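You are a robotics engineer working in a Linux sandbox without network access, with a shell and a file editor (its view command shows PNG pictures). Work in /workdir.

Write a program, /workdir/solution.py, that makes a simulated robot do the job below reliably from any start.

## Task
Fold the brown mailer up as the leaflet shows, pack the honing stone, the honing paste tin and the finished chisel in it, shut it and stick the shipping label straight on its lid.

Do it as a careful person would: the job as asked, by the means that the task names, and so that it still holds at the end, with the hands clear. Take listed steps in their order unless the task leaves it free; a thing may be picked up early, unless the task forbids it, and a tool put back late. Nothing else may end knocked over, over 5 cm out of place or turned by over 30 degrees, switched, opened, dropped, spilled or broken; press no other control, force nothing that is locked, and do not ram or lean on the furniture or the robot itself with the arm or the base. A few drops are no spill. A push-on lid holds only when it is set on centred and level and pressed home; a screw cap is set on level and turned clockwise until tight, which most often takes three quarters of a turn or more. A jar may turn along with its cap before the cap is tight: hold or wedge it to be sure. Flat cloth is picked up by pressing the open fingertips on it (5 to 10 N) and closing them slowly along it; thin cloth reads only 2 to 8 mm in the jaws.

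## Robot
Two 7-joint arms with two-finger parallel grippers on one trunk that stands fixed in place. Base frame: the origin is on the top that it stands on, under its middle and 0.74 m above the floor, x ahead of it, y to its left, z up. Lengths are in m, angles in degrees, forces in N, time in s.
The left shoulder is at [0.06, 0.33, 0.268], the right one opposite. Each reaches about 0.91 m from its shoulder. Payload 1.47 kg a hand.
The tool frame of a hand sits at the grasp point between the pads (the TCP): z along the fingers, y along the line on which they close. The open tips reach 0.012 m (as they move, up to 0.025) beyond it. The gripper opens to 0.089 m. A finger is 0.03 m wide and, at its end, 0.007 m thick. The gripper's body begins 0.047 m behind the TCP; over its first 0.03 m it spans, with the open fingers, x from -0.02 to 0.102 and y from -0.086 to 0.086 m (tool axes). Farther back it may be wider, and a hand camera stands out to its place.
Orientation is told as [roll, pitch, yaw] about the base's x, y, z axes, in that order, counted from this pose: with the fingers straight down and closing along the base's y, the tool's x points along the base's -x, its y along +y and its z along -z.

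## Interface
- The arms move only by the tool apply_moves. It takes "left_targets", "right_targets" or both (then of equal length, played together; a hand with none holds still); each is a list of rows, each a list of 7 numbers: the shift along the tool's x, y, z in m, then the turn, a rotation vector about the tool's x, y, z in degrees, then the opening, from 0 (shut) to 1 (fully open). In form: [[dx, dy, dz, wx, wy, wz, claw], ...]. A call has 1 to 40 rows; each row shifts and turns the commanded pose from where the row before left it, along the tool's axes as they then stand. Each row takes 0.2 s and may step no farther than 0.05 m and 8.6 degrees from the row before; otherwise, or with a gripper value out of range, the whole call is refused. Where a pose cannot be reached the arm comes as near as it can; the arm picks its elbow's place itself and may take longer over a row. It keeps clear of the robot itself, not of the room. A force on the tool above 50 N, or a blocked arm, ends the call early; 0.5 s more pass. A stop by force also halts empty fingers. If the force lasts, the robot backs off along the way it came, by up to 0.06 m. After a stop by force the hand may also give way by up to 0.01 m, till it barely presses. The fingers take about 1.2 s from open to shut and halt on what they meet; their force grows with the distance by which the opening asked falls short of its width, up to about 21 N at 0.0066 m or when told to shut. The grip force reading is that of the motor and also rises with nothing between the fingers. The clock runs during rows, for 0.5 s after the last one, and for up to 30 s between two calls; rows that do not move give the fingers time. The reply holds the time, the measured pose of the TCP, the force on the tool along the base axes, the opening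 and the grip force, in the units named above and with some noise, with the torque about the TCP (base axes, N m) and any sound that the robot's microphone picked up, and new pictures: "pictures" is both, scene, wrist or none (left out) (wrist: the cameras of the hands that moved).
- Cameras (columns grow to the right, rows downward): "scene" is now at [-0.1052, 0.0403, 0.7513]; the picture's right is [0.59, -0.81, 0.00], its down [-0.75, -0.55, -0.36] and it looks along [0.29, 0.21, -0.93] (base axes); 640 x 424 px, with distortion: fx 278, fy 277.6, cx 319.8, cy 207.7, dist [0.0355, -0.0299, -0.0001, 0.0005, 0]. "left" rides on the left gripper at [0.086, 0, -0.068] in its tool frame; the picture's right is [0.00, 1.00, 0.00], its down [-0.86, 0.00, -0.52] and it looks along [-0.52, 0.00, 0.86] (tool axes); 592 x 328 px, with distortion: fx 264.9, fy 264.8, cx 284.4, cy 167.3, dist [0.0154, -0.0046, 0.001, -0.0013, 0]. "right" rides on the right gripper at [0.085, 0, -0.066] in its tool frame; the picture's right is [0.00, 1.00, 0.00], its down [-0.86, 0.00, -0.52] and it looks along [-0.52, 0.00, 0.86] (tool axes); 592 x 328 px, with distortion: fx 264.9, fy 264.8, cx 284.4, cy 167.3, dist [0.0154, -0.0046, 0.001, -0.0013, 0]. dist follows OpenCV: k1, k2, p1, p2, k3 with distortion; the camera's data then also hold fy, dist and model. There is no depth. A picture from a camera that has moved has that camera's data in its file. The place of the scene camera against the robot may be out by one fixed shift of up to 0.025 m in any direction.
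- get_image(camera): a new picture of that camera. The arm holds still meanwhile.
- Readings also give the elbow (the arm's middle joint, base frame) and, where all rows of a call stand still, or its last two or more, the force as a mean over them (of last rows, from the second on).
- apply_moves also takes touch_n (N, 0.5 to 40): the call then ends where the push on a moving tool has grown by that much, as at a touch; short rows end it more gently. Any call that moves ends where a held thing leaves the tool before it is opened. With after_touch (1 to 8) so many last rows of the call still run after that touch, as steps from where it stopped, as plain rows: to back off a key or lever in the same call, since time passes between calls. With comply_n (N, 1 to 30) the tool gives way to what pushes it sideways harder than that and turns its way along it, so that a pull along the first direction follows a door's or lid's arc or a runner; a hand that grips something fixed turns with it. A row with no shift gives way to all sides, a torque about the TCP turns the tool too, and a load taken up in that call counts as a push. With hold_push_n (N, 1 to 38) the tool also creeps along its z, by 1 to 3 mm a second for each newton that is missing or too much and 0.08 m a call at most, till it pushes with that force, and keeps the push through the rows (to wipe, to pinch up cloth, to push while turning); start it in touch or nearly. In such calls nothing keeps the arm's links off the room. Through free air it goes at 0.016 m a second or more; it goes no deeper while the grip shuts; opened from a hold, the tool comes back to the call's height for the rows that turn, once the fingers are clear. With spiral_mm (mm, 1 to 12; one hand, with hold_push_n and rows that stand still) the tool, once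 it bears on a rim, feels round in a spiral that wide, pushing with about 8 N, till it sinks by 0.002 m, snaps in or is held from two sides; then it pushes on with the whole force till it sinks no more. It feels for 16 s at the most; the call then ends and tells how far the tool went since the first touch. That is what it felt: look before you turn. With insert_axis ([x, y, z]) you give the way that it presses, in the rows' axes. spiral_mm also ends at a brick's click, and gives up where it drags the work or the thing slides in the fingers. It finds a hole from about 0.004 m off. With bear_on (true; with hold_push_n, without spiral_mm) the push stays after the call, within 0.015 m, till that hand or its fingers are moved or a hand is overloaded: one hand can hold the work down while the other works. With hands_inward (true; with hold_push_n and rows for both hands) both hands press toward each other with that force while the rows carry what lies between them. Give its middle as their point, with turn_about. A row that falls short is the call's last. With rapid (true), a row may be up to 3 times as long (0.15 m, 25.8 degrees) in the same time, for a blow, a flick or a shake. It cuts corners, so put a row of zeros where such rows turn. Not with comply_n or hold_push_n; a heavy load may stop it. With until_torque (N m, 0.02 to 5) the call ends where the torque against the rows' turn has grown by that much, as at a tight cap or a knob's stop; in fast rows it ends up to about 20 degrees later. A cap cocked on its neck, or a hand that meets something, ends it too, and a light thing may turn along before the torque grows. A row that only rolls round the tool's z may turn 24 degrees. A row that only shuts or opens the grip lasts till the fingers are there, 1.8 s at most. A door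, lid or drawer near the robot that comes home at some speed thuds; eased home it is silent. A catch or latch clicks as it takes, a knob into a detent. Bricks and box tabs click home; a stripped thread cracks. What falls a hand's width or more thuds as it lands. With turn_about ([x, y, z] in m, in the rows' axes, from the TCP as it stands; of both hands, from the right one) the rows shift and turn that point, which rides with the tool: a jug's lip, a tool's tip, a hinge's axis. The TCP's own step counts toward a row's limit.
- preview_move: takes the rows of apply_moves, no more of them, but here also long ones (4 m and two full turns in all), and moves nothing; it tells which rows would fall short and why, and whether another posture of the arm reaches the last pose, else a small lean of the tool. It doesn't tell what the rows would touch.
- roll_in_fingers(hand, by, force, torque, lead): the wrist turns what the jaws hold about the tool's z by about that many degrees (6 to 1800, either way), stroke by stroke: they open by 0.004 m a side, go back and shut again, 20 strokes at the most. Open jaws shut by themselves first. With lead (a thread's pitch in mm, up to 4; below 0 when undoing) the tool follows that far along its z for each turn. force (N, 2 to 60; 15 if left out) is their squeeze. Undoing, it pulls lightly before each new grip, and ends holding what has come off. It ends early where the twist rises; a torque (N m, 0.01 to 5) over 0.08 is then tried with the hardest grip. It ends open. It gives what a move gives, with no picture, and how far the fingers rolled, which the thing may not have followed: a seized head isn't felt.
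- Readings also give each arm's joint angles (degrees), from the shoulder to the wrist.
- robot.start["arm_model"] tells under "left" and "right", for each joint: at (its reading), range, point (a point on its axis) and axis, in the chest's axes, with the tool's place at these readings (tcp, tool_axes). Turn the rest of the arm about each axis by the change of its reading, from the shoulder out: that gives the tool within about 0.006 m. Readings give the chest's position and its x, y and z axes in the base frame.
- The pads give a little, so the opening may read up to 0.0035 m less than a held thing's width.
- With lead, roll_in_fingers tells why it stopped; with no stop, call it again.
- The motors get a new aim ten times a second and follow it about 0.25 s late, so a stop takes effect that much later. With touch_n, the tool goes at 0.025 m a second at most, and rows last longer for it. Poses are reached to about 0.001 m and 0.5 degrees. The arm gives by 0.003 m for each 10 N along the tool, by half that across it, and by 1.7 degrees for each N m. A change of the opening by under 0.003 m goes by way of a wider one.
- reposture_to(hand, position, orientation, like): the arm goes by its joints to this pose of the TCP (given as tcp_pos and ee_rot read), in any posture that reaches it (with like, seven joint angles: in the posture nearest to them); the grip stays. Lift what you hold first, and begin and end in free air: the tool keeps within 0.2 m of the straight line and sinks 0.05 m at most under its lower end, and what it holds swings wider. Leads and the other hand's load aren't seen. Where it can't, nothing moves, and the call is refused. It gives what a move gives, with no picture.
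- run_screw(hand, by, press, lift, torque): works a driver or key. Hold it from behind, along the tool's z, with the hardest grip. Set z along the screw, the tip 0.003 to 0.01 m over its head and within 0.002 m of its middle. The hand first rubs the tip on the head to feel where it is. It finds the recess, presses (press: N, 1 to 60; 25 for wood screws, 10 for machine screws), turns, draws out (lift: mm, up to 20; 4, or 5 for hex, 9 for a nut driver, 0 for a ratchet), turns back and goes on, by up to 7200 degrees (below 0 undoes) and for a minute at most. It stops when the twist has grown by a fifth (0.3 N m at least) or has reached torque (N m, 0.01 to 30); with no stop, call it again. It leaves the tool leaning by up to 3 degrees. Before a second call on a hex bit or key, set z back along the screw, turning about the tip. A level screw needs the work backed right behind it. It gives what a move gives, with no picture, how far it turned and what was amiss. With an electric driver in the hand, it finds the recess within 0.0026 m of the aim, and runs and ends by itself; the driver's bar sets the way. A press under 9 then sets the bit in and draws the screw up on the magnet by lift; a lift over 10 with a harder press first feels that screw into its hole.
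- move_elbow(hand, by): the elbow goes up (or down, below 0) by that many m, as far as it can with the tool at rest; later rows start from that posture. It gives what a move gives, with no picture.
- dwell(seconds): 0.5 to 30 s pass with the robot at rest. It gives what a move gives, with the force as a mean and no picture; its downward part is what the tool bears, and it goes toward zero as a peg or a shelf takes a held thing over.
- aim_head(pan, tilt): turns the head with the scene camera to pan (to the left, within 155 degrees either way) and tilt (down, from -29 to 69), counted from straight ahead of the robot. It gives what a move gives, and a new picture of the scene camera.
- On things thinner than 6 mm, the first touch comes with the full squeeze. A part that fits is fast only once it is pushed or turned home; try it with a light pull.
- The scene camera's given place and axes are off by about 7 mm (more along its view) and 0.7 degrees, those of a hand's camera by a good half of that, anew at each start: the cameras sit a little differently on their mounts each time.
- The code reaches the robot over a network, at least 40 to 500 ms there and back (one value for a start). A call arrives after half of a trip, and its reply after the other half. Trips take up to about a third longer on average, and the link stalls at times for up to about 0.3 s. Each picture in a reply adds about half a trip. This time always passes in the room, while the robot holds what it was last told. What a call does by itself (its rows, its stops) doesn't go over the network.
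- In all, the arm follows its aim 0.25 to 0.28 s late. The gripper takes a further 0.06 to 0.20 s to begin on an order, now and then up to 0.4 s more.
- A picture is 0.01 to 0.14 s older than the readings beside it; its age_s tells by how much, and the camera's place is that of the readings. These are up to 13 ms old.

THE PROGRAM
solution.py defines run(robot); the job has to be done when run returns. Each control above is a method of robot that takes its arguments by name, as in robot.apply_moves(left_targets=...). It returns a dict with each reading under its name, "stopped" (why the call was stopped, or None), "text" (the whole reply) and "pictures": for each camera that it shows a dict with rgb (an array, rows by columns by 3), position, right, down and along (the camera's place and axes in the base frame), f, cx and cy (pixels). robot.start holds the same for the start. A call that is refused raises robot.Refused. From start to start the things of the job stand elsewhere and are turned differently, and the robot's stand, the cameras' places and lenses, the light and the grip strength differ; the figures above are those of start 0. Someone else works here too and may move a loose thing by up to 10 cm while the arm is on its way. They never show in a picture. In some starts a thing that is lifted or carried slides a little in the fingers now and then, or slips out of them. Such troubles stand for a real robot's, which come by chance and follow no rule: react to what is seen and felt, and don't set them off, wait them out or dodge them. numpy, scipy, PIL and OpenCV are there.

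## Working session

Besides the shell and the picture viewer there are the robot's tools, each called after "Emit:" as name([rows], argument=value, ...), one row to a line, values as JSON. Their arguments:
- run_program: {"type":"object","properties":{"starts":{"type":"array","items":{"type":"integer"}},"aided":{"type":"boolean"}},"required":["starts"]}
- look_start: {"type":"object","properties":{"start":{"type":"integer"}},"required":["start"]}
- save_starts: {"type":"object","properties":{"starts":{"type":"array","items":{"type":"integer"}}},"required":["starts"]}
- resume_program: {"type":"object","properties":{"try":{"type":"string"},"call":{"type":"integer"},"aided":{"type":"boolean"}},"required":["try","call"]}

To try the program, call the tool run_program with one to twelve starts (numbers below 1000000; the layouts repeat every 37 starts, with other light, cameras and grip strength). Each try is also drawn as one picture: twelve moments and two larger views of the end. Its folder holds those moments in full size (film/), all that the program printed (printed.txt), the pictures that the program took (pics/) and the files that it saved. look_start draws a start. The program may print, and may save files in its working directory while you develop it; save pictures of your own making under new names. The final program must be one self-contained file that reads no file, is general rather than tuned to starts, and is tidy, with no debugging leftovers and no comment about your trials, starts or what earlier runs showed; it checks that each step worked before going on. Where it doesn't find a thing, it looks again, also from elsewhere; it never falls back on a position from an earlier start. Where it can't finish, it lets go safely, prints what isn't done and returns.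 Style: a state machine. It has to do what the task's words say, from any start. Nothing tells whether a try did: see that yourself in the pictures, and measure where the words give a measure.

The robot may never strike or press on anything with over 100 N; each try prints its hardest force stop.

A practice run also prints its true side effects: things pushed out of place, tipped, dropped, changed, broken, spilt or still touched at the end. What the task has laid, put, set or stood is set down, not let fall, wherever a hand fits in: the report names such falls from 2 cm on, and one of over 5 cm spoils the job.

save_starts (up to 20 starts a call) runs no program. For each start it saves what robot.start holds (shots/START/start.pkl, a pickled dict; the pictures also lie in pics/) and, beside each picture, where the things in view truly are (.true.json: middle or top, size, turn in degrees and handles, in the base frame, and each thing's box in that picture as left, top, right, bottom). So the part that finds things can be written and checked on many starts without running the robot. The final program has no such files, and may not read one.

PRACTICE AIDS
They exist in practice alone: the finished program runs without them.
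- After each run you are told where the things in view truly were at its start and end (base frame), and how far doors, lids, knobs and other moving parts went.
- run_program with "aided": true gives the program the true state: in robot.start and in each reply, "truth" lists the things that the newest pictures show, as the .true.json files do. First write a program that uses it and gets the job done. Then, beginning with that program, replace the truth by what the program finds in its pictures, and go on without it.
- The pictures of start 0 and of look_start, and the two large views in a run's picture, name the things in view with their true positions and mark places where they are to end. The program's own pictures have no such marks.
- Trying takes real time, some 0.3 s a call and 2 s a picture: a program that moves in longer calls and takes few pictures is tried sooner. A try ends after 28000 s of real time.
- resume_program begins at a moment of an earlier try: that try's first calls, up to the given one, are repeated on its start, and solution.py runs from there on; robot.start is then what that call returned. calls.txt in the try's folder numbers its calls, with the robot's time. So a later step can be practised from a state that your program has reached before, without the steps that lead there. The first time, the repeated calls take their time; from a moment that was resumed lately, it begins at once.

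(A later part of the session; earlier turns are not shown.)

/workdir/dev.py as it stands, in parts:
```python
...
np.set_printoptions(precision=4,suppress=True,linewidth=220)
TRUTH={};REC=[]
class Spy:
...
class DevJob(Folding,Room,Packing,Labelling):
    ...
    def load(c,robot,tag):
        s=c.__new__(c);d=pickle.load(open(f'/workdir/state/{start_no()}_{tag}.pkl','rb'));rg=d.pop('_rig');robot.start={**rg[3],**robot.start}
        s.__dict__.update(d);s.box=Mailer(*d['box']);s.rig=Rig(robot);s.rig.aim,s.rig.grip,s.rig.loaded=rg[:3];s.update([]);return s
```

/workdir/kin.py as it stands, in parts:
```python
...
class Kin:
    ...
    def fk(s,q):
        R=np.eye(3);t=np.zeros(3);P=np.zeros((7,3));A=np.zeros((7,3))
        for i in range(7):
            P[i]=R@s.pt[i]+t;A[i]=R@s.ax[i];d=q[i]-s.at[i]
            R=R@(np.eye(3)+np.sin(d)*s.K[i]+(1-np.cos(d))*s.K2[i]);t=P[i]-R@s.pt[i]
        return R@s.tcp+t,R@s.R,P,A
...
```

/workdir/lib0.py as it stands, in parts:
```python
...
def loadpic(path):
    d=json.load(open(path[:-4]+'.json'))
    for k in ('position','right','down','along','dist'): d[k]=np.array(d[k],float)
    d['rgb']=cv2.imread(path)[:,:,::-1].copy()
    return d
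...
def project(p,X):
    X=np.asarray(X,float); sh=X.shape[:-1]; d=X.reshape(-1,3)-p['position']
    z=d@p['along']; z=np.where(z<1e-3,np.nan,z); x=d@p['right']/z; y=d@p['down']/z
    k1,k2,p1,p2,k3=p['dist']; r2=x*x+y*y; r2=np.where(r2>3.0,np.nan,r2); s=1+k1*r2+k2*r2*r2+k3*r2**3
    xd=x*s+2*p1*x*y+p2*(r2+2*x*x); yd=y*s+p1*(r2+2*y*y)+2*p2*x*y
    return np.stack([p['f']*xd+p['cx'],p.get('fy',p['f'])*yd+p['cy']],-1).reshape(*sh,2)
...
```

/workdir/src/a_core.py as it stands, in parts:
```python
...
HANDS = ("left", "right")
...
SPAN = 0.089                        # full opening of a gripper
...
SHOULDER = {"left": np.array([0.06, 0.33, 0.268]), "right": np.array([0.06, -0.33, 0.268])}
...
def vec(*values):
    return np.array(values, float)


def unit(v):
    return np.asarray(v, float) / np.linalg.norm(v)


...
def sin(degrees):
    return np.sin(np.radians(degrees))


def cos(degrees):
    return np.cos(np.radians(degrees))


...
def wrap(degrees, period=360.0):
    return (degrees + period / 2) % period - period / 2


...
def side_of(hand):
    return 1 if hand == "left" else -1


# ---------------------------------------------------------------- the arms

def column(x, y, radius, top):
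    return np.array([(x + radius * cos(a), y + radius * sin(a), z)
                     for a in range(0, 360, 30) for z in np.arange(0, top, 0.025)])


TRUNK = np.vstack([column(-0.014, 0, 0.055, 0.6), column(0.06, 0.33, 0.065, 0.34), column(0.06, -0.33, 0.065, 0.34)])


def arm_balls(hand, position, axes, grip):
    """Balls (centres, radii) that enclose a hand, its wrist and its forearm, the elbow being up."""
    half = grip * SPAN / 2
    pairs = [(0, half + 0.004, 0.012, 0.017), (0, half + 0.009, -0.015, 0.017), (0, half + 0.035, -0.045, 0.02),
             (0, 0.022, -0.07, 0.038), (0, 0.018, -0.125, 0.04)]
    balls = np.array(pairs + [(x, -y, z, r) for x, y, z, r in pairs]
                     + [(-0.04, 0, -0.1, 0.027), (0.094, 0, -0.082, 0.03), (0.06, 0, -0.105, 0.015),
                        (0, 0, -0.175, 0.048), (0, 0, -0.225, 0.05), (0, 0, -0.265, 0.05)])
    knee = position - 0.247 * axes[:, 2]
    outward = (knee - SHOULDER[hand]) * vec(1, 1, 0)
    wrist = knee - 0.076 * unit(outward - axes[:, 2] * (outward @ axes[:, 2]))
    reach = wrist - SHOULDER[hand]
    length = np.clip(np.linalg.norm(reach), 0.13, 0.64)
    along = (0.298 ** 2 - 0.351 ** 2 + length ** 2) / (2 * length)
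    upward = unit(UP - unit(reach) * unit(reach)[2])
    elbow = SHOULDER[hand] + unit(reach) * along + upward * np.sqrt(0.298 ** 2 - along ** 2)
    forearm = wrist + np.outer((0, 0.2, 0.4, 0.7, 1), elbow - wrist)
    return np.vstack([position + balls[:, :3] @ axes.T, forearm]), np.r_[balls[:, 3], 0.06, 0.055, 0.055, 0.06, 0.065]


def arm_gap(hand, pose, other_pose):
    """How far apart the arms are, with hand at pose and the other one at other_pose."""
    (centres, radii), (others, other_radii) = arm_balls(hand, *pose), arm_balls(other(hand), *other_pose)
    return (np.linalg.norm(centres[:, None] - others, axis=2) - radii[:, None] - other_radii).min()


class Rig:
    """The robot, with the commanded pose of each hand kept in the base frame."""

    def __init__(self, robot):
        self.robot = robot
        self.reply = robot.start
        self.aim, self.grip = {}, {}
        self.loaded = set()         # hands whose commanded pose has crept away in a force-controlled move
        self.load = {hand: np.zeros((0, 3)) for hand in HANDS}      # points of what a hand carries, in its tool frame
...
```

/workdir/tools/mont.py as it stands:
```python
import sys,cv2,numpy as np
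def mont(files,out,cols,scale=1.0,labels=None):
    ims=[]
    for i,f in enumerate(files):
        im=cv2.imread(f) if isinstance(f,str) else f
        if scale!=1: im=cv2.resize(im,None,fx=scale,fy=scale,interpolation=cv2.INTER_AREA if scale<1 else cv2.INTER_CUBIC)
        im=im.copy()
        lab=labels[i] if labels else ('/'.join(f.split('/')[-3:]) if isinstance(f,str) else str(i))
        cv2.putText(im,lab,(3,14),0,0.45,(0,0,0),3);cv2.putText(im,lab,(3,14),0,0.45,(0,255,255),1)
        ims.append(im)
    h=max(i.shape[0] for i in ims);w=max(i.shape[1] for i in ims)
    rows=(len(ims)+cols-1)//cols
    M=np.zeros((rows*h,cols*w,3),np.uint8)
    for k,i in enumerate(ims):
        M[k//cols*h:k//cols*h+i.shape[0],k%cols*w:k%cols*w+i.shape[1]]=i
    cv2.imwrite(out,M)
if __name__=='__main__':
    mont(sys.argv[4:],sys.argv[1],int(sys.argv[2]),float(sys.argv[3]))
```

View /workdir/v/a.png

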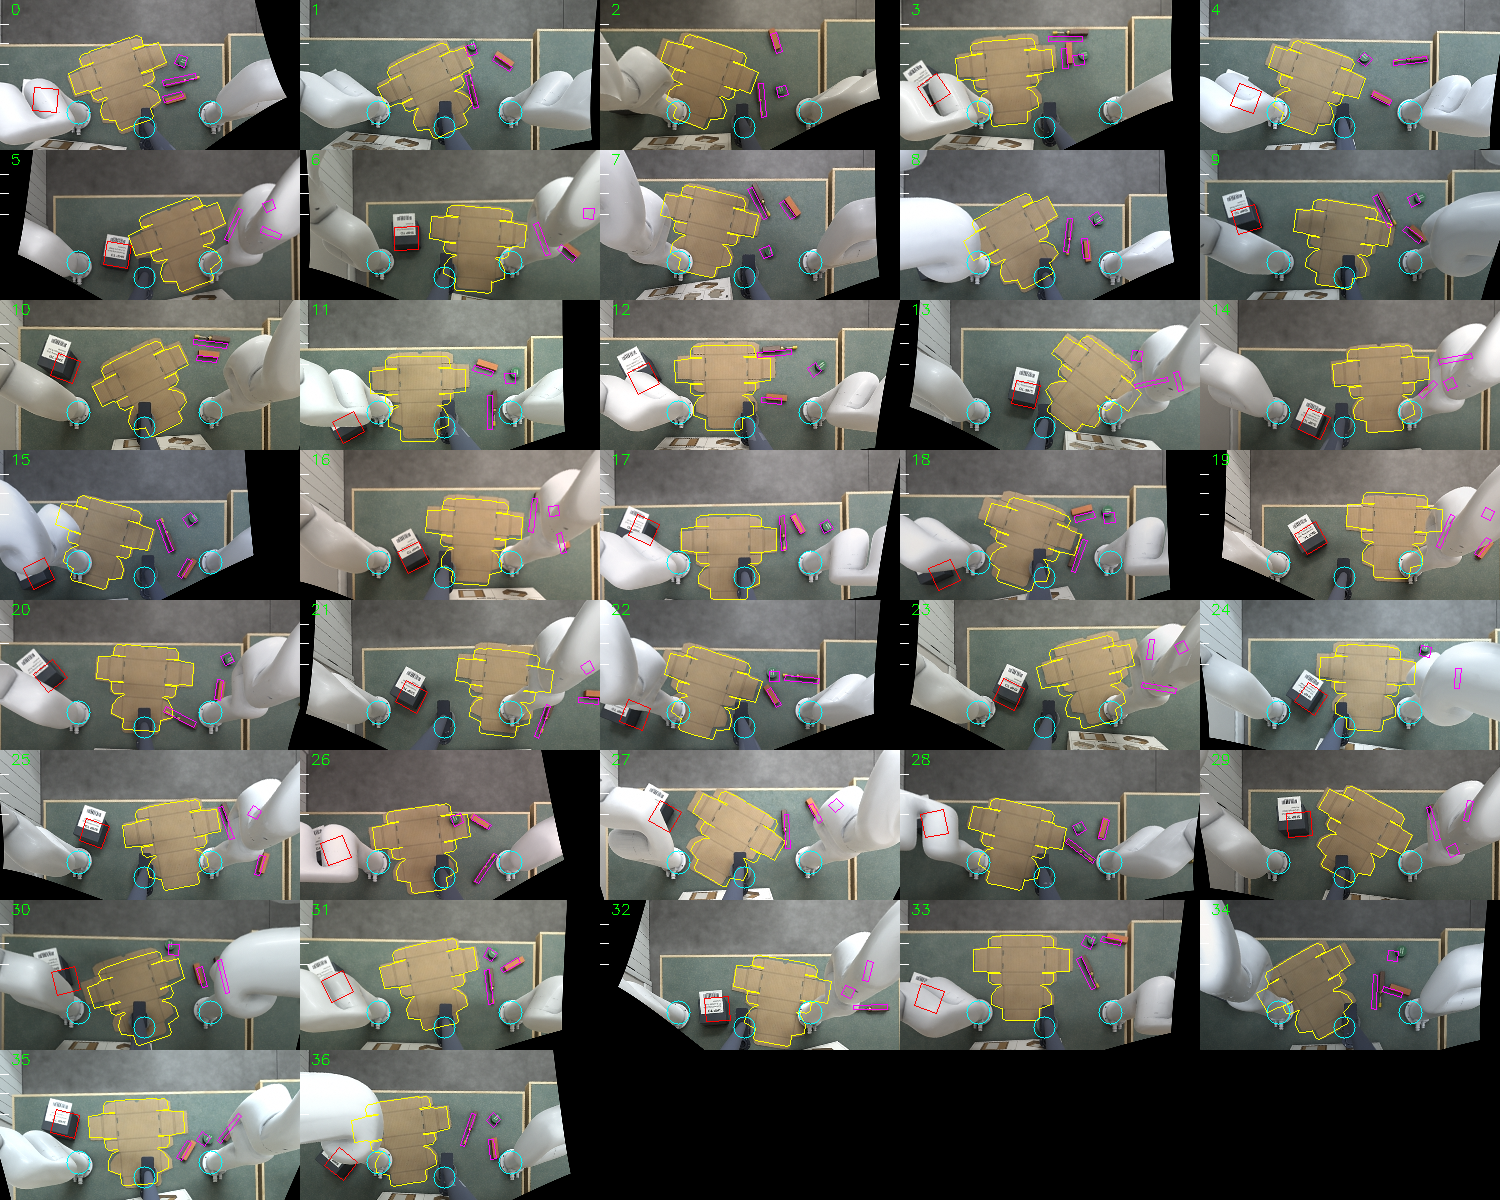

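```bash
cd /workdir; grep -h -o "hardest press of base, trunk or arm so far: [0-9]* N" runs/*/log.txt | sort | uniq -c; for d in runs/*; do f=$d/log.txt; [ -f $f ] && grep -m1 -n "hardest press of base, trunk or arm so far: [1-9]" $f | cut -c1-420 | sed "s|^|$d |"; done; ls runs/*/rec.pkl | wc -l; python3 - <<'E'
import pickle,numpy as np
M=pickle.load(open('/workdir/v/moves.pkl','rb'));print(type(M),len(M));print([type(x) for x in M[0]]); print(str(M[0])[:600])
E
```

```text
      1 hardest press of base, trunk or arm so far: 117 N
      3 hardest press of base, trunk or arm so far: 125 N
     21 hardest press of base, trunk or arm so far: 129 N
runs/036_start33 69:#66 132s fold_ears:176  l[211.1 317.   67.7] F=[0.2, -0.4, -1.5] w=0.0 {'front': 89.2, '+front ear': 78.7}[([0.336, 0.151, 0.002], 102.0, 0)] the left forearm leant on something, up to 129 N | hardest press of base, trunk or arm so far: 125 N | stops so far: 2, the hardest at 50 N | stopped in row 3 (left hand): the arm was blocked (forearm on something outside); the co
runs/061_start33 4:#4 17s   l[163.5 519.6 119.9] F=[0.6, 0.6, -2.1] w=0.7 {}[([0.321, 0.116, 0.002], 90.0, 0)] the left forearm leant on something, up to 126 N | hardest press of base, trunk or arm so far: 117 N | stops so far: 1 | stopped in row 17 (left hand): the arm was blocked; the commanded pose is now the measured one
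33
<class 'list'> 382
[<class 'str'>, <class 'str'>, <class 'numpy.ndarray'>, <class 'numpy.ndarray'>, <class 'list'>]
('037', 'right', array([ 1.69995069, -0.67020643, -0.62482787,  2.59006861, -0.31066861,
        0.96865773,  2.71398699]), array([ 2.0402899 , -1.08035881, -1.89891823,  2.5237461 , -0.96516708,
        0.46949357,  0.71907565]), [[0.006952674078321634, -0.01286199700810757, 0.013207645274678442, 0.1140284604782396, -1.8437539275112877, -6.918637414128036, 0.0], [0.009423433171033502, -0.011792011934575542, 0.012839435936415218, 0.3353039047703069, -1.8165908527348609, -6.918637064543173, 0.0], [0.011704336540509282, -0.010295107516795934, 0.012420845275742418, 0.551695792420043, -1.762969876
```

```bash
cd /workdir; cat > v/hit.py <<'E'
import sys;sys.path.insert(0,'/workdir')
from dev import *
from kin import Kin
st=pickle.load(open('shots/33/start.pkl','rb'))
K={h:Kin(st,h) for h in HANDS}
for run,n in(('036',66),('061',4)):
    R=pickle.load(open(f'runs/{run}_start33/rec.pkl','rb'))
    for i in range(max(1,n-2),n+1):
        r=R[i][2]
        if 'left_joint angles' not in r: continue
        q=np.array(r['left_joint angles']);p,A,P,ax=K['left'].fk(np.radians(q))
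        print(run,i,R[i][0],q,'elbow',r['left_elbow'],'wrist',P[4].round(3),'d',np.linalg.norm(P[4]-P[1]).round(3),'tcp',p.round(3),r['stopped'])
# stats on all recorded postures
import glob
rows=[]
for f in sorted(glob.glob('runs/*/rec.pkl')):
    for nme,k,r in pickle.load(open(f,'rb')):
        for h in HANDS:
            if h+'_joint angles' in r:
                q=np.array(r[h+'_joint angles']);p,A,P,ax=K[h].fk(np.radians(q));rows.append((f[5:8],h,*q,np.linalg.norm(P[4]-P[1]),r[h+'_elbow'][2]))
A=np.array([r[2:] for r in rows]);print(len(A));print(np.percentile(A,[0,1,10,50,90,99,100],axis=0).round(2))
E
python3 v/hit.py
```

```text
Traceback (most recent call last):
  File "/workdir/v/hit.py", line 7, in <module>
    R=pickle.load(open(f'runs/{run}_start33/rec.pkl','rb'))
                  ~~~~^^^^^^^^^^^^^^^^^^^^^^^^^^^^^^^^^^^^
FileNotFoundError: [Errno 2] No such file or directory: 'runs/036_start33/rec.pkl'
```

```bash
cd /workdir; sed -i "s/for run,n in((.036.,66),(.061.,4)):/for run,n in(('061',4),):/" v/hit.py; python3 v/hit.py; sed -n 66,70p runs/036_start33/log.txt | cut -c1-300; grep -n "" runs/036_start33/calls.txt | sed -n 64,68p | cut -c1-200; ls runs/061_start33 runs/061_start33/film
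```

```text
061 2 apply_moves [ 15.7  37.8 -27.6 131.1 -22.9  91.4  68.9] elbow [0.2745, 0.2956, 0.4725] wrist [0.423 0.402 0.171] d 0.383 tcp [0.205 0.505 0.079] None
061 3 apply_moves [ 15.8  37.9 -27.6 131.  -22.9  91.4  68.9] elbow [0.2745, 0.2956, 0.4725] wrist [0.424 0.401 0.171] d 0.383 tcp [0.206 0.505 0.079] None
061 4 apply_moves [-17.3 -66.8 -49.9 170.4 -46.5  72.4  45.6] elbow [-0.1978, 0.2911, 0.4132] wrist [0.091 0.489 0.366] d 0.189 tcp [0.164 0.52  0.12 ] stopped in row 17 (left hand): the arm was blocked; the commanded pose is now the measured one
1742
[[-134.6  -116.6  -135.7    19.8   -90.8   -20.4  -157.5     0.13    0.18]
 [ -84.85  -77.8  -128.9    88.16  -79.    -12.8  -146.7     0.16    0.31]
 [ -10.2   -62.19 -110.49  113.21  -64.6    26.5   -30.5     0.26    0.4 ]
 [  42.8   -25.15  -28.4   138.6   -10.4    55.2    40.5     0.35    0.53]
 [ 150.29   23.     18.6   156.9    36.37   82.6   120.9     0.46    0.56]
 [ 172.34   58.98   70.16  175.7    51.9   123.89  161.6     0.55    0.57]
 [ 175.5    69.3   127.    181.7    60.2   140.3   169.3     0.65    0.57]]
#63 126s lift_off:26<fold_ears:180  l[327.  265.4 113.3] F=[0.0, 0.8, 0.5] w=0.0 r[408.  113.6  48.2] F=[1.4, 2.0, 5.0] w=2.8 {'front': 89.8, '+front ear': 79.3}[([0.337, 0.151, 0.002], 102.0, 0)] stops so far: 1, the hardest at 50 N
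#64 0s look:70<fold_ears:181 get_image {'front': 89.8, '+front ear': 79.0}[([0.337, 0.151, 0.002], 102.0, 0)] taken
#65 129s travel:275<fold_ears:175  l[205.1 328.2  85.3] F=[-0.6, 0.1, 0.1] w=0.0 r[407.7 113.7  48.1] F=[0.4, 0.4, 5.2] w=2.8 {'front': 89.8, '+front ear': 78.7}[([0.337, 0.151, 0.002], 102.0, 0)] stops so far: 1, the hardest at 50 N
#66 132s fold_ears:176  l[211.1 317.   67.7] F=[0.2, -0.4, -1.5] w=0.0 {'front': 89.2, '+front ear': 78.7}[([0.336, 0.151, 0.002], 102.0, 0)] the left forearm leant on something, up to 129 N | hardest press of base, trunk or arm so far: 125 N | stops so far: 2, the hardest at 50 N | stopped in row 3
#67 133s fold_ears:177  l[211.  318.   66.1] F=[-0.2, -0.1, -0.5] w=0.0 {'front': 89.3, '+front ear': 78.7}[([0.336, 0.151, 0.002], 102.0, 0)] the left forearm leant on something, up to 78 N | hardest press of base, trunk or arm so far: 125 N | stops so far: 3, the hardest at 50 N | stopped in row 2
64:64 126.6 s get_image
65:65 129.1 s apply_moves
66:66 131.6 s apply_moves
67:67 133.4 s apply_moves
68:68 133.5 s get_image
runs/061_start33:
calls.txt
film
film.png
log.txt
pics
printed.txt
rec.pkl
solution.py

runs/061_start33/film:
00_0s.png
01_0s.png
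02_9s.png
03_9s.png
04_9s.png
05_9s.png
06_17s.png
07_17s.png
08_17s.png
09_17s.png
10_17s.png
11_17s.png
```

```bash
cd /workdir; python3 tools/mont.py v/a.png 3 0.8 runs/061_start33/film/07_17s.png shots/8/pics/000_scene.png shots/10/pics/000_scene.png shots/19/pics/000_scene.png shots/3/pics/000_scene.png shots/23/pics/000_scene.png
```

```text
(no output)
```

View /workdir/v/a.png

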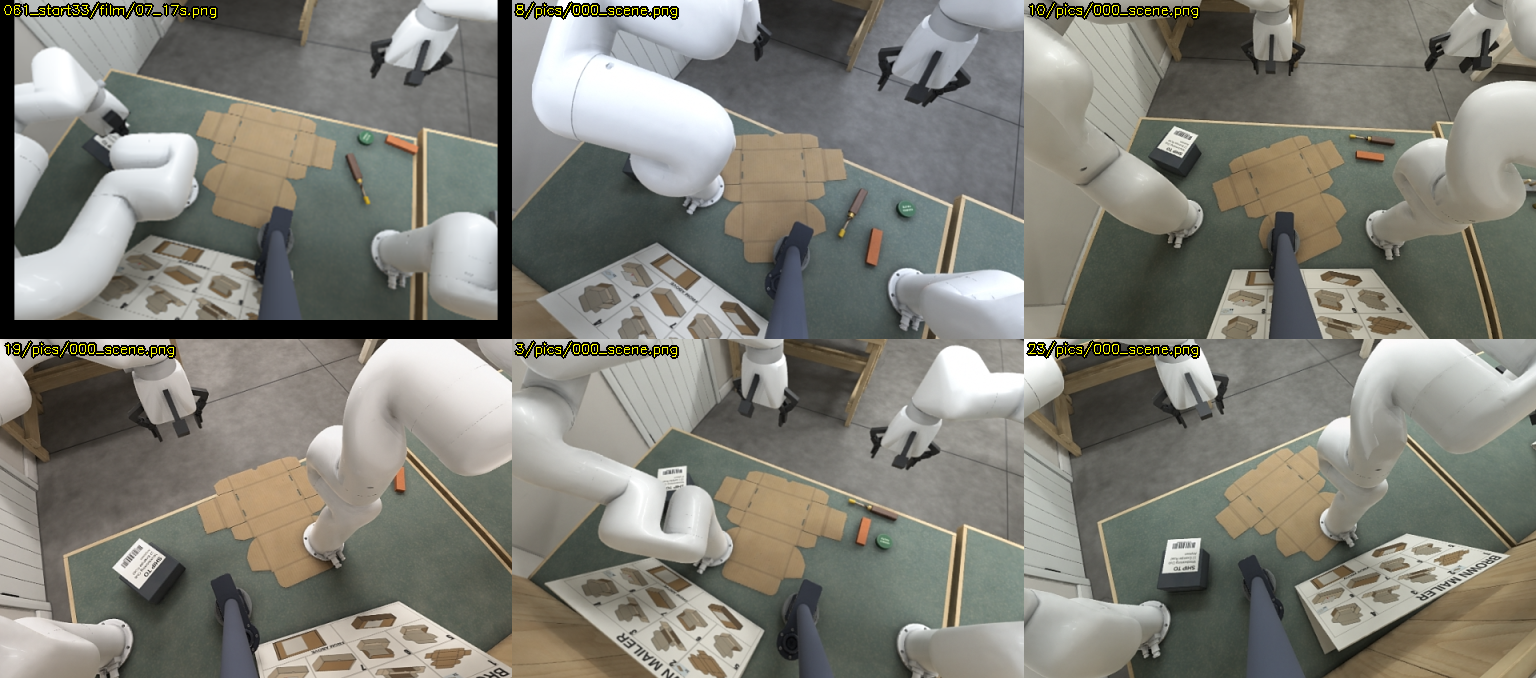

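```bash
cd /workdir; cat > solution.py <<'E'
def run(robot):
    for pan,tilt in ((90,30),(150,35),(-90,30),(0,35)):
        robot.aim_head(pan=pan,tilt=tilt)
    r=robot.move_elbow(hand='left',by=0.1);print(r['text'])
E
```

```text
(no output)
```

Emit:
run_program(starts=[3,19,33])

```text
start 3: the simulator could not run this start; take another

start 19: the simulator could not run this start; take another

start 33: the simulator could not run this start; take another
```

Emit:
run_program(starts=[3,56])

```text
start 3: the program ran to its end; ended at 12 s after 5 calls; force stops 0; side effects: none; picture: runs/065_start3/film.png
truly, at the start (base frame, m): brown mailer middle [0.298, 0.2, 0.002], turned 95.0 degrees; honing stone middle [0.33, -0.101, 0.009], turned -177.0 degrees; brown mailer inside top [0.294, 0.2, 0.003], turned 95.0 degrees; honing paste tin middle [0.323, -0.171, 0.009], turned 98.0 degrees; finished chisel middle [0.429, -0.107, 0.01], turned 90.0 degrees; shipping label middle [0.198, 0.573, 0.075], turned 125.0 degrees; brown mailer left inner wall middle [0.318, -0.008, 0.002], turned to 0.0 degrees (shut 90.0, open 0.0); brown mailer left front ear middle [0.402, 0.077, 0.002], turned to -0.0 degrees (shut 90.0, open 0.0); brown mailer left wall top middle [0.315, 0.026, 0.002], turned to 0.0 degrees (shut 90.0, open 0.0); brown mailer left outer wall middle [0.311, 0.061, 0.002], turned to 0.0 degrees (shut 90.0, open 0.0); brown mailer right front ear middle [0.377, 0.341, 0.002], turned to -0.0 degrees (shut 90.0, open 0.0); brown mailer front wall middle [0.391, 0.209, 0.002], turned to 0.0 degrees (shut 90.0, open 0.0); brown mailer right outer wall middle [0.285, 0.339, 0.002], turned to 0.0 degrees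 (shut 90.0, open 0.0); brown mailer right wall top middle [0.282, 0.374, 0.002], turned to 0.0 degrees (shut 90.0, open 0.0); brown mailer left back ear middle [0.219, 0.06, 0.002], turned to 0.0 degrees (shut 90.0, open 0.0); brown mailer right inner wall middle [0.278, 0.408, 0.002], turned to 0.0 degrees (shut 90.0, open 0.0)
truly, at the end (base frame, m): brown mailer middle [0.298, 0.2, 0.002], turned 95.0 degrees; honing stone middle [0.33, -0.101, 0.009], turned -177.0 degrees; brown mailer inside top [0.294, 0.2, 0.003], turned 95.0 degrees; honing paste tin middle [0.323, -0.171, 0.009], turned 98.0 degrees; finished chisel middle [0.429, -0.107, 0.01], turned 90.0 degrees; shipping label middle [0.198, 0.573, 0.075], turned 125.0 degrees; brown mailer left inner wall middle [0.318, -0.008, 0.002], turned to 0.0 degrees (shut 90.0, open 0.0); brown mailer left front ear middle [0.402, 0.077, 0.002], turned to -0.0 degrees (shut 90.0, open 0.0); brown mailer left wall top middle [0.315, 0.026, 0.002], turned to 0.0 degrees (shut 90.0, open 0.0); brown mailer left outer wall middle [0.311, 0.061, 0.002], turned to 0.0 degrees (shut 90.0, open 0.0); brown mailer right front ear middle [0.377, 0.341, 0.002], turned to -0.0 degrees (shut 90.0, open 0.0); brown mailer front wall middle [0.391, 0.209, 0.002], turned to 0.0 degrees (shut 90.0, open 0.0); brown mailer right outer wall middle [0.285, 0.339, 0.002], turned to 0.0 degrees (shut 90.0, open 0.0); brown mailer right wall top middle [0.282, 0.374, 0.002], turned to 0.0 degrees (shut 90.0, open 0.0); brown mailer left back ear middle [0.219, 0.06, 0.002], turned to 0.0 degrees (shut 90.0, open 0.0); brown mailer right inner wall middle [0.278, 0.408, 0.002], turned to 0.0 degrees (shut 90.0, open 0.0)
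truly, parts that move: brown mailer left inner wall turns from 90 (shut) to 0 (open) degrees: 0 at the start, 0 to 0 on the way, 0 at the end; brown mailer left front ear turns from 90 (shut) to 0 (open) degrees: -0 at the start, -0 to -0 on the way, -0 at the end; brown mailer left wall top turns from 90 (shut) to 0 (open) degrees: 0 at the start, 0 to 0 on the way, 0 at the end; brown mailer left outer wall turns from 90 (shut) to 0 (open) degrees: 0 at the start, 0 to 0 on the way, 0 at the end; brown mailer right front ear turns from 90 (shut) to 0 (open) degrees: -0 at the start, -0 to -0 on the way, -0 at the end; brown mailer front wall turns from 90 (shut) to 0 (open) degrees: 0 at the start, 0 to 0 on the way, 0 at the end; brown mailer right outer wall turns from 90 (shut) to 0 (open) degrees: 0 at the start, 0 to 0 on the way, 0 at the end; brown mailer right wall top turns from 90 (shut) to 0 (open) degrees: 0 at the start, 0 to 0 on the way, 0 at the end
time_s: 11.9
left_tcp_pos: [0.3661, 0.2835, 0.3283]
left_ee_rot: [0.0, 0.0, 0.0]
left_wrist_force: [-0.2, -0.6, 0.0]
left_ft_torque: [0.0, 0.01, -0.01]
left_gripper_width: 0.0886
left_grip_force: 0.0
left_joint angles: [24.8, -34.0, -11.8, 130.3, -6.6, 83.2, -164.2]
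left_elbow: [-0.0459, 0.3916, 0.5407]
left hand out of reach, approached as far as the arm can: row 1
right_tcp_pos: [0.4581, -0.0673, 0.2357]
right_ee_rot: [0.0, 0.0, 0.0]
right_wrist_force: [-0.3, 0.5, -0.4]
right_ft_torque: [-0.02, -0.03, 0.0]
right_gripper_width: 0.0888
right_grip_force: 0.1
right_joint angles: [26.1, 1.2, 7.4, 114.3, -0.2, 64.5, -146.4]
right_elbow: [0.1047, -0.2945, 0.5608]
chest position: [0.0, -0.0001, 0.2681]
chest axes: [[1.0, 0.0, 0.0], [0.0, 1.0, 0.0], [0.0, 0.0, 1.0]]
head pan, tilt: [0.0, 35.0]

start 56: the program ran to its end; ended at 12 s after 5 calls; force stops 0; side effects: none; picture: runs/065_start56/film.png
truly, at the start (base frame, m): brown mailer middle [0.282, -0.25, 0.002], turned 87.0 degrees; honing stone middle [0.137, -0.692, 0.009], turned 142.0 degrees; brown mailer inside top [0.278, -0.25, 0.003], turned 87.0 degrees; honing paste tin middle [0.302, -0.718, 0.009], turned -114.0 degrees; finished chisel middle [0.215, -0.505, 0.01], turned 156.0 degrees; shipping label middle [0.21, 0.183, 0.075], turned 121.0 degrees; brown mailer right front ear middle [0.38, -0.122, 0.002], turned to -0.0 degrees (shut 90.0, open 0.0); brown mailer right wall top middle [0.29, -0.075, 0.002], turned to 0.0 degrees (shut 90.0, open 0.0); brown mailer right inner wall middle [0.292, -0.041, 0.002], turned to 0.0 degrees (shut 90.0, open 0.0); brown mailer right outer wall middle [0.289, -0.11, 0.002], turned to 0.0 degrees (shut 90.0, open 0.0); brown mailer front wall middle [0.374, -0.254, 0.002], turned to 0.0 degrees (shut 90.0, open 0.0); brown mailer right back ear middle [0.197, -0.113, 0.002], turned to 0.0 degrees (shut 90.0, open 0.0); brown mailer back wall middle [0.188, -0.245, 0.002], turned to -0.0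 degrees (shut 90.0, open 0.0); label feeder middle [0.182, 0.166, 0.038], turned 121.0 degrees; brown mailer right lid wing middle [0.102, -0.12, 0.002], turned to 0.0 degrees (shut 90.0, open 0.0); maple dowel middle [0.137, -1.022, 0.033], turned 90.0 degrees
truly, at the end (base frame, m): brown mailer middle [0.282, -0.25, 0.002], turned 87.0 degrees; honing stone middle [0.137, -0.692, 0.009], turned 142.0 degrees; brown mailer inside top [0.278, -0.25, 0.003], turned 87.0 degrees; honing paste tin middle [0.302, -0.718, 0.009], turned -114.0 degrees; finished chisel middle [0.215, -0.505, 0.01], turned 156.0 degrees; shipping label middle [0.21, 0.183, 0.075], turned 121.0 degrees; brown mailer right front ear middle [0.38, -0.122, 0.002], turned to -0.0 degrees (shut 90.0, open 0.0); brown mailer right wall top middle [0.29, -0.075, 0.002], turned to 0.0 degrees (shut 90.0, open 0.0); brown mailer right inner wall middle [0.292, -0.041, 0.002], turned to 0.0 degrees (shut 90.0, open 0.0); brown mailer right outer wall middle [0.289, -0.11, 0.002], turned to 0.0 degrees (shut 90.0, open 0.0); brown mailer front wall middle [0.374, -0.254, 0.002], turned to 0.0 degrees (shut 90.0, open 0.0); brown mailer back wall middle [0.188, -0.245, 0.002], turned to -0.0 degrees (shut 90.0, open 0.0); maple dowel middle [0.137, -1.022, 0.033], turned 90.0 degrees; brown mailer left front ear middle [0.367, -0.387, 0.002], turned to -0.0 degrees (shut 90.0, open 0.0); maple dowel middle [0.137, -1.064, 0.033], turned 90.0 degrees; brown mailer lid middle [0.097, -0.241, 0.002], turned to -0.0 degrees (shut 90.0, open 0.0)
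truly, parts that move: brown mailer right front ear turns from 90 (shut) to 0 (open) degrees: -0 at the start, -0 to -0 on the way, -0 at the end; brown mailer right wall top turns from 90 (shut) to 0 (open) degrees: 0 at the start, 0 to 0 on the way, 0 at the end; brown mailer right inner wall turns from 90 (shut) to 0 (open) degrees: 0 at the start, 0 to 0 on the way, 0 at the end; brown mailer right outer wall turns from 90 (shut) to 0 (open) degrees: 0 at the start, 0 to 0 on the way, 0 at the end; brown mailer front wall turns from 90 (shut) to 0 (open) degrees: 0 at the start, 0 to 0 on the way, 0 at the end; brown mailer right back ear turns from 90 (shut) to 0 (open) degrees: 0 at the start, 0 to 0 on the way, 0 at the end; brown mailer back wall turns from 90 (shut) to 0 (open) degrees: -0 at the start, -0 to -0 on the way, -0 at the end; brown mailer right lid wing turns from 90 (shut) to 0 (open) degrees: 0 at the start, 0 to 0 on the way, 0 at the end
time_s: 11.7
left_tcp_pos: [0.3837, -0.078, 0.3072]
left_ee_rot: [0.0, 0.0, 0.0]
left_wrist_force: [-0.1, 0.7, -0.1]
left_ft_torque: [-0.05, 0.03, 0.02]
left_gripper_width: 0.089
left_grip_force: 0.0
left_joint angles: [46.7, 8.2, 5.3, 94.0, -0.8, 77.8, -127.9]
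left_elbow: [0.1233, 0.2585, 0.5512]
left hand out of reach, approached as far as the arm can: row 1
right_tcp_pos: [0.0685, -0.7305, 0.3248]
right_ee_rot: [0.0, 0.0, 0.0]
right_wrist_force: [1.0, -0.2, 0.3]
right_ft_torque: [0.0, -0.04, -0.06]
right_gripper_width: 0.0887
right_grip_force: 0.1
right_joint angles: [-79.3, -15.5, -8.2, 116.9, -2.2, 78.4, 93.2]
right_elbow: [0.0463, -0.3041, 0.5649]
chest position: [0.0001, -0.0, 0.268]
chest axes: [[1.0, 0.0, 0.0], [0.0, 1.0, 0.0], [0.0, 0.0, 1.0]]
head pan, tilt: [0.0, 35.1]
```

```bash
cd /workdir; ls runs | tail -6; df -h /workdir | tail -1
```

```text
061_start35
061_start4
062_start33
063_start33
065_start3
065_start56
/dev/vda        252G  2.1G   80G   3% /
```

```bash
cd /workdir; ls runs/065_start3/pics; python3 tools/mont.py v/a.png 4 0.6 $(ls runs/065_start3/pics/*scene.png | tail -4) $(ls runs/065_start56/pics/*scene.png | tail -4)
```

```text
000_left.json
000_left.png
000_right.json
000_right.png
000_scene.json
000_scene.png
001_scene.json
001_scene.png
002_scene.json
002_scene.png
003_scene.json
003_scene.png
004_scene.json
004_scene.png
```

View /workdir/v/a.png

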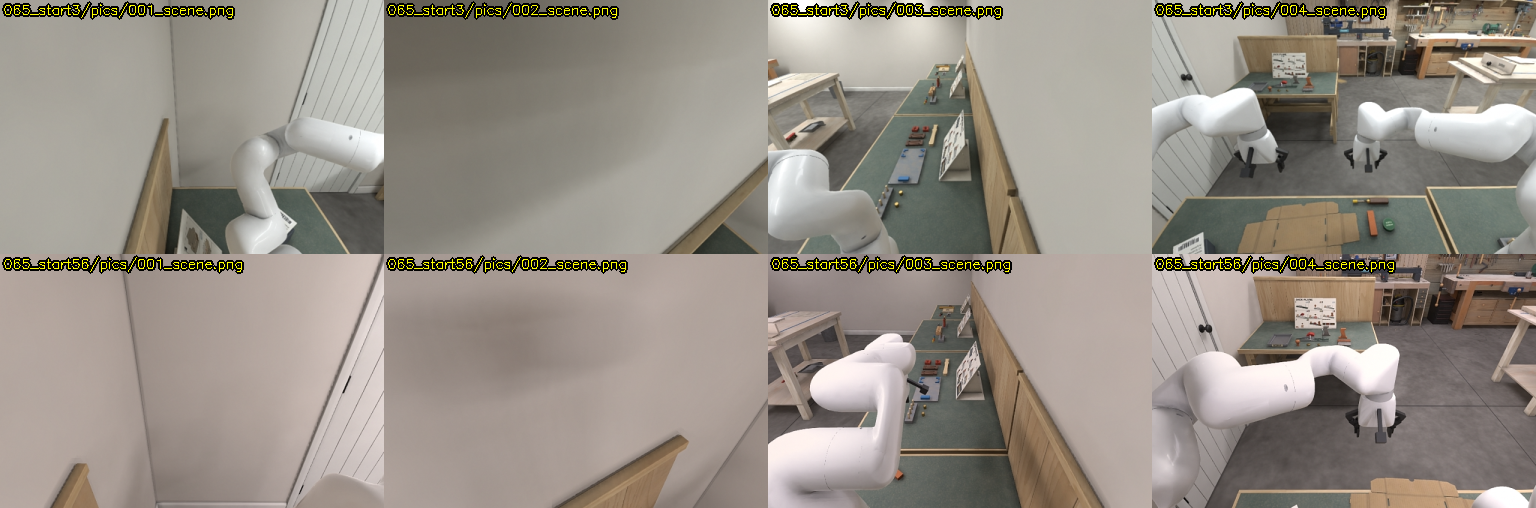

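```bash
cd /workdir
python3 - <<'E'
s=open('/workdir/src/a_core.py').read()
i=s.index('# ---------------------------------------------------------------- the arms');j=s.index('class Rig:')
open('/workdir/v/a_core_old.py','w').write(s)
open('/workdir/src/a_core.py','w').write(s[:i].rstrip()+'\n')
open('/workdir/src/ac_rig.py','w').write('\n\n'+s[j:])
open('/workdir/src/ab_arm.py','w').write('''

# ---------------------------------------------------------------- the arms

def column(x, y, radius, top):
    return np.array([(x + radius * cos(a), y + radius * sin(a), z)
                     for a in range(0, 360, 30) for z in np.arange(0, top, 0.025)])


MAST = column(-0.014, 0, 0.055, 0.6)
FEET = {hand: column(*SHOULDER[hand][:2], 0.065, 0.2) for hand in HANDS}


def hand_balls(grip):
    """Balls that enclose a hand: centre in its tool frame and radius."""
    half = grip * SPAN / 2
    pairs = [(0, half + 0.004, 0.012, 0.017), (0, half + 0.009, -0.015, 0.017), (0, half + 0.035, -0.045, 0.02),
             (0, 0.022, -0.07, 0.038), (0, 0.018, -0.125, 0.04)]
    return np.array(pairs + [(x, -y, z, r) for x, y, z, r in pairs]
                    + [(-0.04, 0, -0.1, 0.027), (0.094, 0, -0.082, 0.03), (0.06, 0, -0.105, 0.015),
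                       (0, 0, -0.175, 0.045), (0, 0, -0.225, 0.045), (0, 0, -0.262, 0.045)])


def balls_gap(first, second):
    """The least distance between two sets of balls, each (centres, radii), for every posture."""
    apart = np.linalg.norm(first[0][..., :, None, :] - second[0][..., None, :, :], axis=-1)
    return (apart - first[1][:, None] - second[1]).min((-2, -1))


class Arm:
    """The joints of one arm, from the robot's model of it. Angles are in radians, many postures at a time."""

    def __init__(self, hand, start):
        model, chest = start["arm_model"][hand], vec(*start["chest position"])
        self.hand, self.zero, self.limits = hand, np.radians(model["at"]), np.radians(model["range"])
        self.points, self.directions = np.array(model["point"]) + chest, np.array([unit(axis) for axis in model["axis"]])
        self.tcp, self.axes = np.array(model["tcp"]) + chest, np.array(model["tool_axes"]).T
        self.crosses = np.array([np.cross(np.eye(3), axis) for axis in self.directions])

    def chain(self, joints):
        """The tool's place and axes, and a point and the direction of each joint's axis."""
        change = (joints - self.zero)[..., None, None]
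        turns = np.eye(3) + np.sin(change) * self.crosses + (1 - np.cos(change)) * (self.crosses @ self.crosses)
        points, directions = np.empty((2, len(joints), 7, 3))
        rotation, shift = np.eye(3), 0
        for k in range(7):
            points[:, k], directions[:, k] = rotation @ self.points[k] + shift, rotation @ self.directions[k]
            rotation = rotation @ turns[:, k]
            shift = points[:, k] - rotation @ self.points[k]
        return rotation @ self.tcp + shift, rotation @ self.axes, points, directions

    def step(self, joints, positions, axes, free=1.0):
        """The least change of the joints toward these poses, as the robot picks it, and how far off they were."""
        at, now, points, directions = self.chain(joints)
        error = np.hstack([positions - at, 0.15 * np.cross(now, axes, axis=-2).sum(-1)])
        jacobian = np.concatenate([np.cross(directions, at[:, None] - points), 0.3 * directions], 2) * np.reshape(free, (-1, 1))
        change = (jacobian @ np.linalg.solve(jacobian.transpose(0, 2, 1) @ jacobian + 1e-4 * np.eye(6), error[..., None]))[..., 0]
        return change / np.maximum(1, np.abs(change).max(1, keepdims=True) / 0.5), np.linalg.norm(error, axis=1)

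    def follow(self, joints, poses):
        """The postures that the arm goes through on these poses, or None if it cannot follow them."""
        postures = [joints]
        for position, axes, *_ in poses:
            joints = postures[-1][None]
            for _ in range(8):
                change, off = self.step(joints, position[None], axes[None])
                joints = np.clip(joints + change, *self.limits.T)
                if off[0] < 0.004:
                    break
            else:
                return None
            postures.append(joints[0])
        return np.array(postures)

    def natural(self, positions, axes):
        """The elbow-up postures for these poses, and how far each falls short."""
        knees = positions - 0.247 * axes[..., 2] - SHOULDER[self.hand]
        joints = np.tile(np.radians(vec(0, -10, 0, 120, 0, 70, 0)), (len(positions), 1))
        joints[:, 0] = np.arctan2(knees[:, 1], knees[:, 0]) * self.directions[0, 2]
        for _ in range(12):
            _, now, _, directions = self.chain(joints)
            joints[:, 6] += np.arctan2((np.cross(now, axes, axis=-2).sum(-1) * directions[:, 6]).sum(1),
                                       (now * axes)[..., :2].sum((1, 2)))
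            change, off = self.step(joints, positions, axes, vec(1, 1, 0, 1, 1, 1, 1))
            joints += change
            joints[:, :6] = np.clip(joints[:, :6], *self.limits[:6].T)
        joints[:, 6] = wrap(joints[:, 6], 2 * np.pi)
        return joints, off

    def balls(self, joints, grip):
        """Balls (centres, radii) that enclose the hand, and the arm from its wrist up to its shoulder."""
        at, axes, points, directions = self.chain(joints)
        shoulder, arm_end, elbow, wrist = points[:, 1], points[:, 2], points[:, 3], points[:, 4]
        forearm = directions[:, 4] * side_of(self.hand)
        links = [(wrist, 0.05), (wrist + 0.055 * directions[:, 5], 0.05), (wrist - 0.055 * directions[:, 5], 0.05)]
        links += [(wrist + back * forearm, 0.05) for back in (0.07, 0.14, 0.21, 0.28)]
        links += [(elbow, 0.06), (elbow + 0.055 * directions[:, 3], 0.06), (elbow - 0.055 * directions[:, 3], 0.06)]
        links += [(shoulder + (arm_end - shoulder) * part, 0.06) for part in (0.8, 0.55, 0.3)]
        links += [(shoulder + side * 0.055 * directions[:, 1], 0.06) for side in (1, -1)]
        hand = hand_balls(grip)
        centres = np.concatenate([at[:, None] + hand[:, :3] @ axes.transpose(0, 2, 1), np.stack([c for c, _ in links], 1)], 1)
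        return centres, np.r_[hand[:, 3], [radius for _, radius in links]]
''')
E
cat > v/balls.py <<'E'
import sys;sys.path.insert(0,'/workdir')
from dev import *
from lib0 import loadpic,project
ims=[]
for n in (10,19,3,8,23,28):
    st=pickle.load(open(f'shots/{n}/start.pkl','rb'));p=loadpic(f'shots/{n}/pics/000_scene.png');im=p['rgb'][:,:,::-1].copy()
    for h in HANDS:
        a=Arm(h,st);q=np.radians(st[h+'_joint angles'])[None];C,R=a.balls(q,1);at,ax,P,D=a.chain(q)
        t=time.time();qq,off=a.natural(at,ax);print(n,h,np.degrees(q).round(),np.degrees(qq).round(),off.round(4),round(time.time()-t,4))
        for k,(c,r) in enumerate(zip(C[0],R)):
            u=project(p,c);z=(c-p['position'])@p['along']
            if np.isfinite(u).all(): cv2.circle(im,tuple(int(v) for v in u),int(r/z*p['f']),(0,0,255) if k in(17,24,30) else (255,0,0) if k in (18,25,29) else (0,160,0),1,cv2.LINE_AA)
    ims.append(im)
cv2.imwrite('v/a.png',np.vstack([np.hstack(ims[i:i+3]) for i in (0,3)]))
E
sed -i 's/^TRUTH={};REC=\[\]/TRUTH={};REC=[]/' dev.py; python3 v/balls.py
```

```text
10 left [[  29.    2.    5.  108.   -0.   71. -145.]] [[  35.    1.    0.  108.   -0.   71. -145.]] [0.] 0.0186
10 right [[-67. -22.  45. 117.  16.  79. 153.]] [[-13. -15.   0. 118.  -0.  77. 167.]] [0.] 0.0116
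19 left [[  44.    4.    5.   98.   -0.   77. -130.]] [[  49.    4.    0.   98.    0.   77. -131.]] [0.] 0.0105
19 right [[-85. -15.  -3. 124.  -1.  70.  92.]] [[-89. -15.   0. 125.   0.  70.  91.]] [0.] 0.0118
3 left [[  64.  -45.  -37.  129.  -25.   90. -144.]] [[   9.  -33.    0.  130.   -0.   83. -171.]] [0.] 0.0148
3 right [[  26.    1.    7.  114.   -0.   64. -146.]] [[  33.    1.    0.  114.   -0.   64. -147.]] [0.] 0.0147
8 left [[-55. -37.  41. 135.  24.  76. 154.]] [[ -4. -26.   0. 136.   0.  70. 176.]] [0.] 0.0134
8 right [[  37.  -12.    2.  113.    0.   78. -141.]] [[  39.  -12.    0.  113.   -0.   78. -141.]] [0.] 0.0107
23 left [[  46.    6.    4.   92.   -0.   83. -130.]] [[  50.    6.    0.   92.   -0.   83. -130.]] [0.] 0.0113
23 right [[-80. -15.  -8. 122.  -2.  73.  93.]] [[-89. -15.   0. 122.   0.  73.  91.]] [0.] 0.0121
28 left [[ -91.   48.  112.  122.  -44.   83. -143.]] [[   0.  -11.    0.  125.    0.   65. -179.]] [0.] 0.0157
28 right [[  43.  -14.   -5.  119.   -1.   74. -141.]] [[  38.  -14.    0.  119.   -0.   74. -142.]] [0.] 0.0161
```

View /workdir/v/a.png

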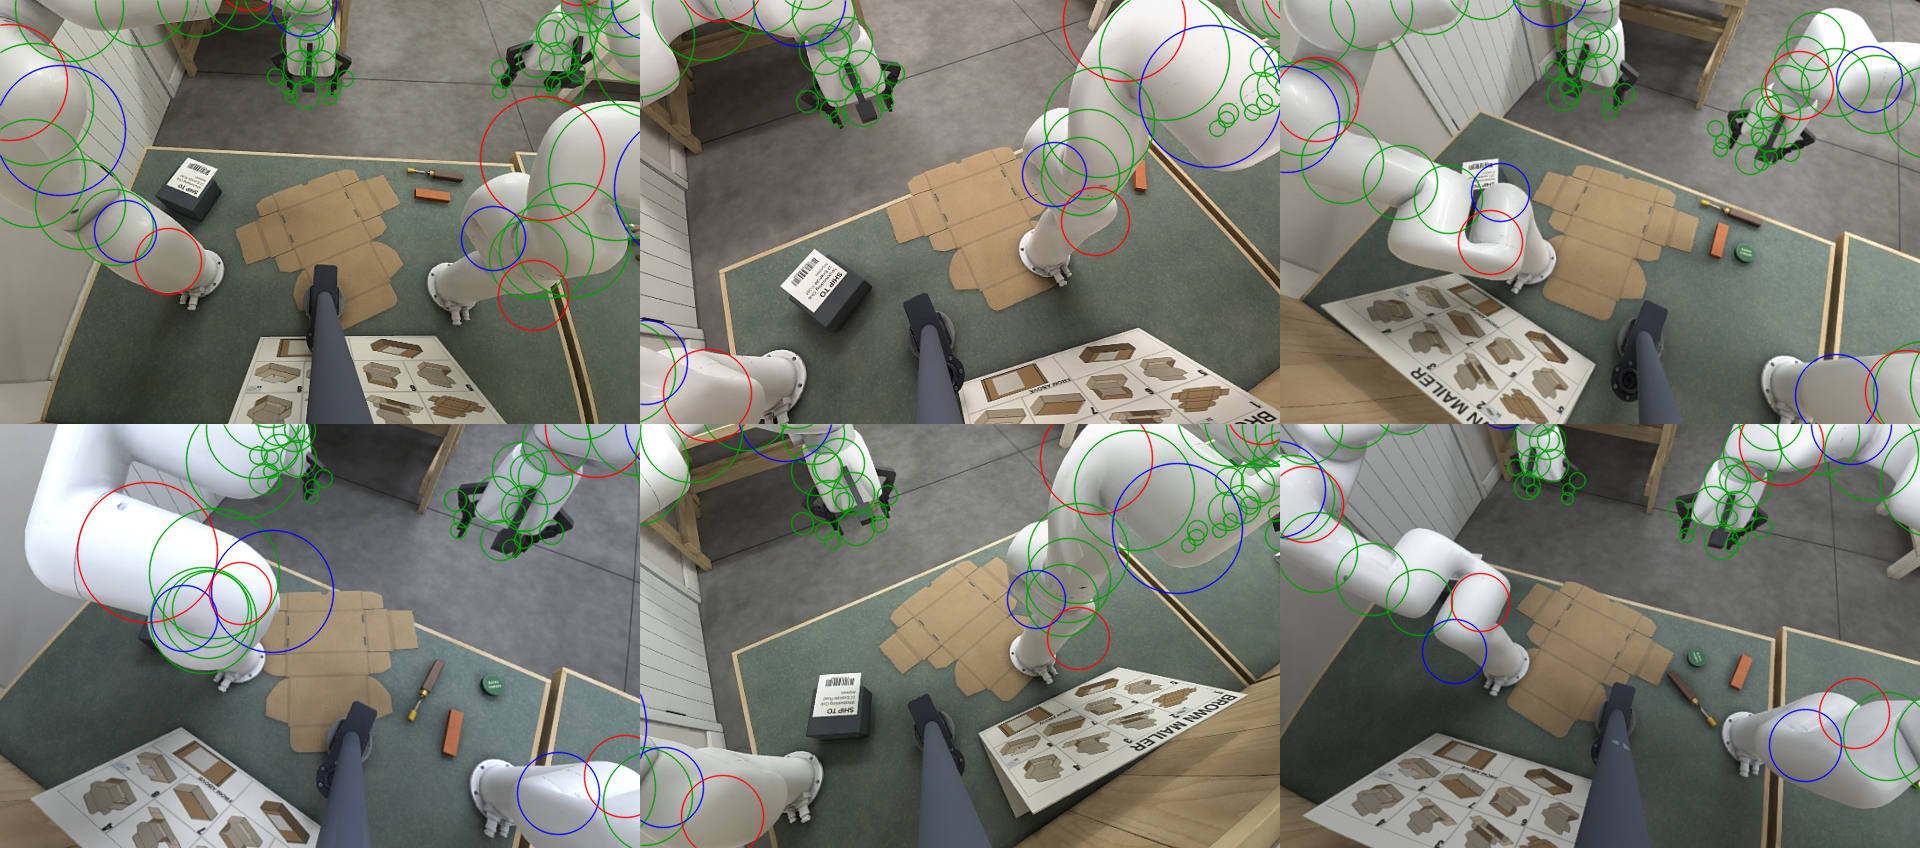

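```bash
cd /workdir; cat > v/balls.py <<'E'
import sys;sys.path.insert(0,'/workdir')
from dev import *
from lib0 import loadpic,project
ims=[]
for n,run in ((3,'065_start3'),(19,'065_start56')):
    st=pickle.load(open(f'shots/{n}/start.pkl','rb'));p=loadpic(f'runs/{run}/pics/004_scene.png');im=cv2.resize(p['rgb'][:,:,::-1],None,fx=1.5,fy=1.5,interpolation=cv2.INTER_CUBIC)
    for h in HANDS:
        a=Arm(h,st);q=np.radians(st[h+'_joint angles'])[None];C,R=a.balls(q,1)
        for k,(c,r) in enumerate(zip(C[0],R)):
            u=project(p,c);z=(c-p['position'])@p['along']
            if np.isfinite(u).all() and k>12: cv2.circle(im,tuple(int(v*1.5) for v in u),int(1.5*r/z*p['f']),(0,0,255) if k in(17,24,30) else (255,0,0) if k in (18,25,29) else (0,160,0),1,cv2.LINE_AA)
    ims.append(im[100:])
cv2.imwrite('v/a.png',np.vstack(ims))
E
python3 v/balls.py
```

```text
(no output)
```

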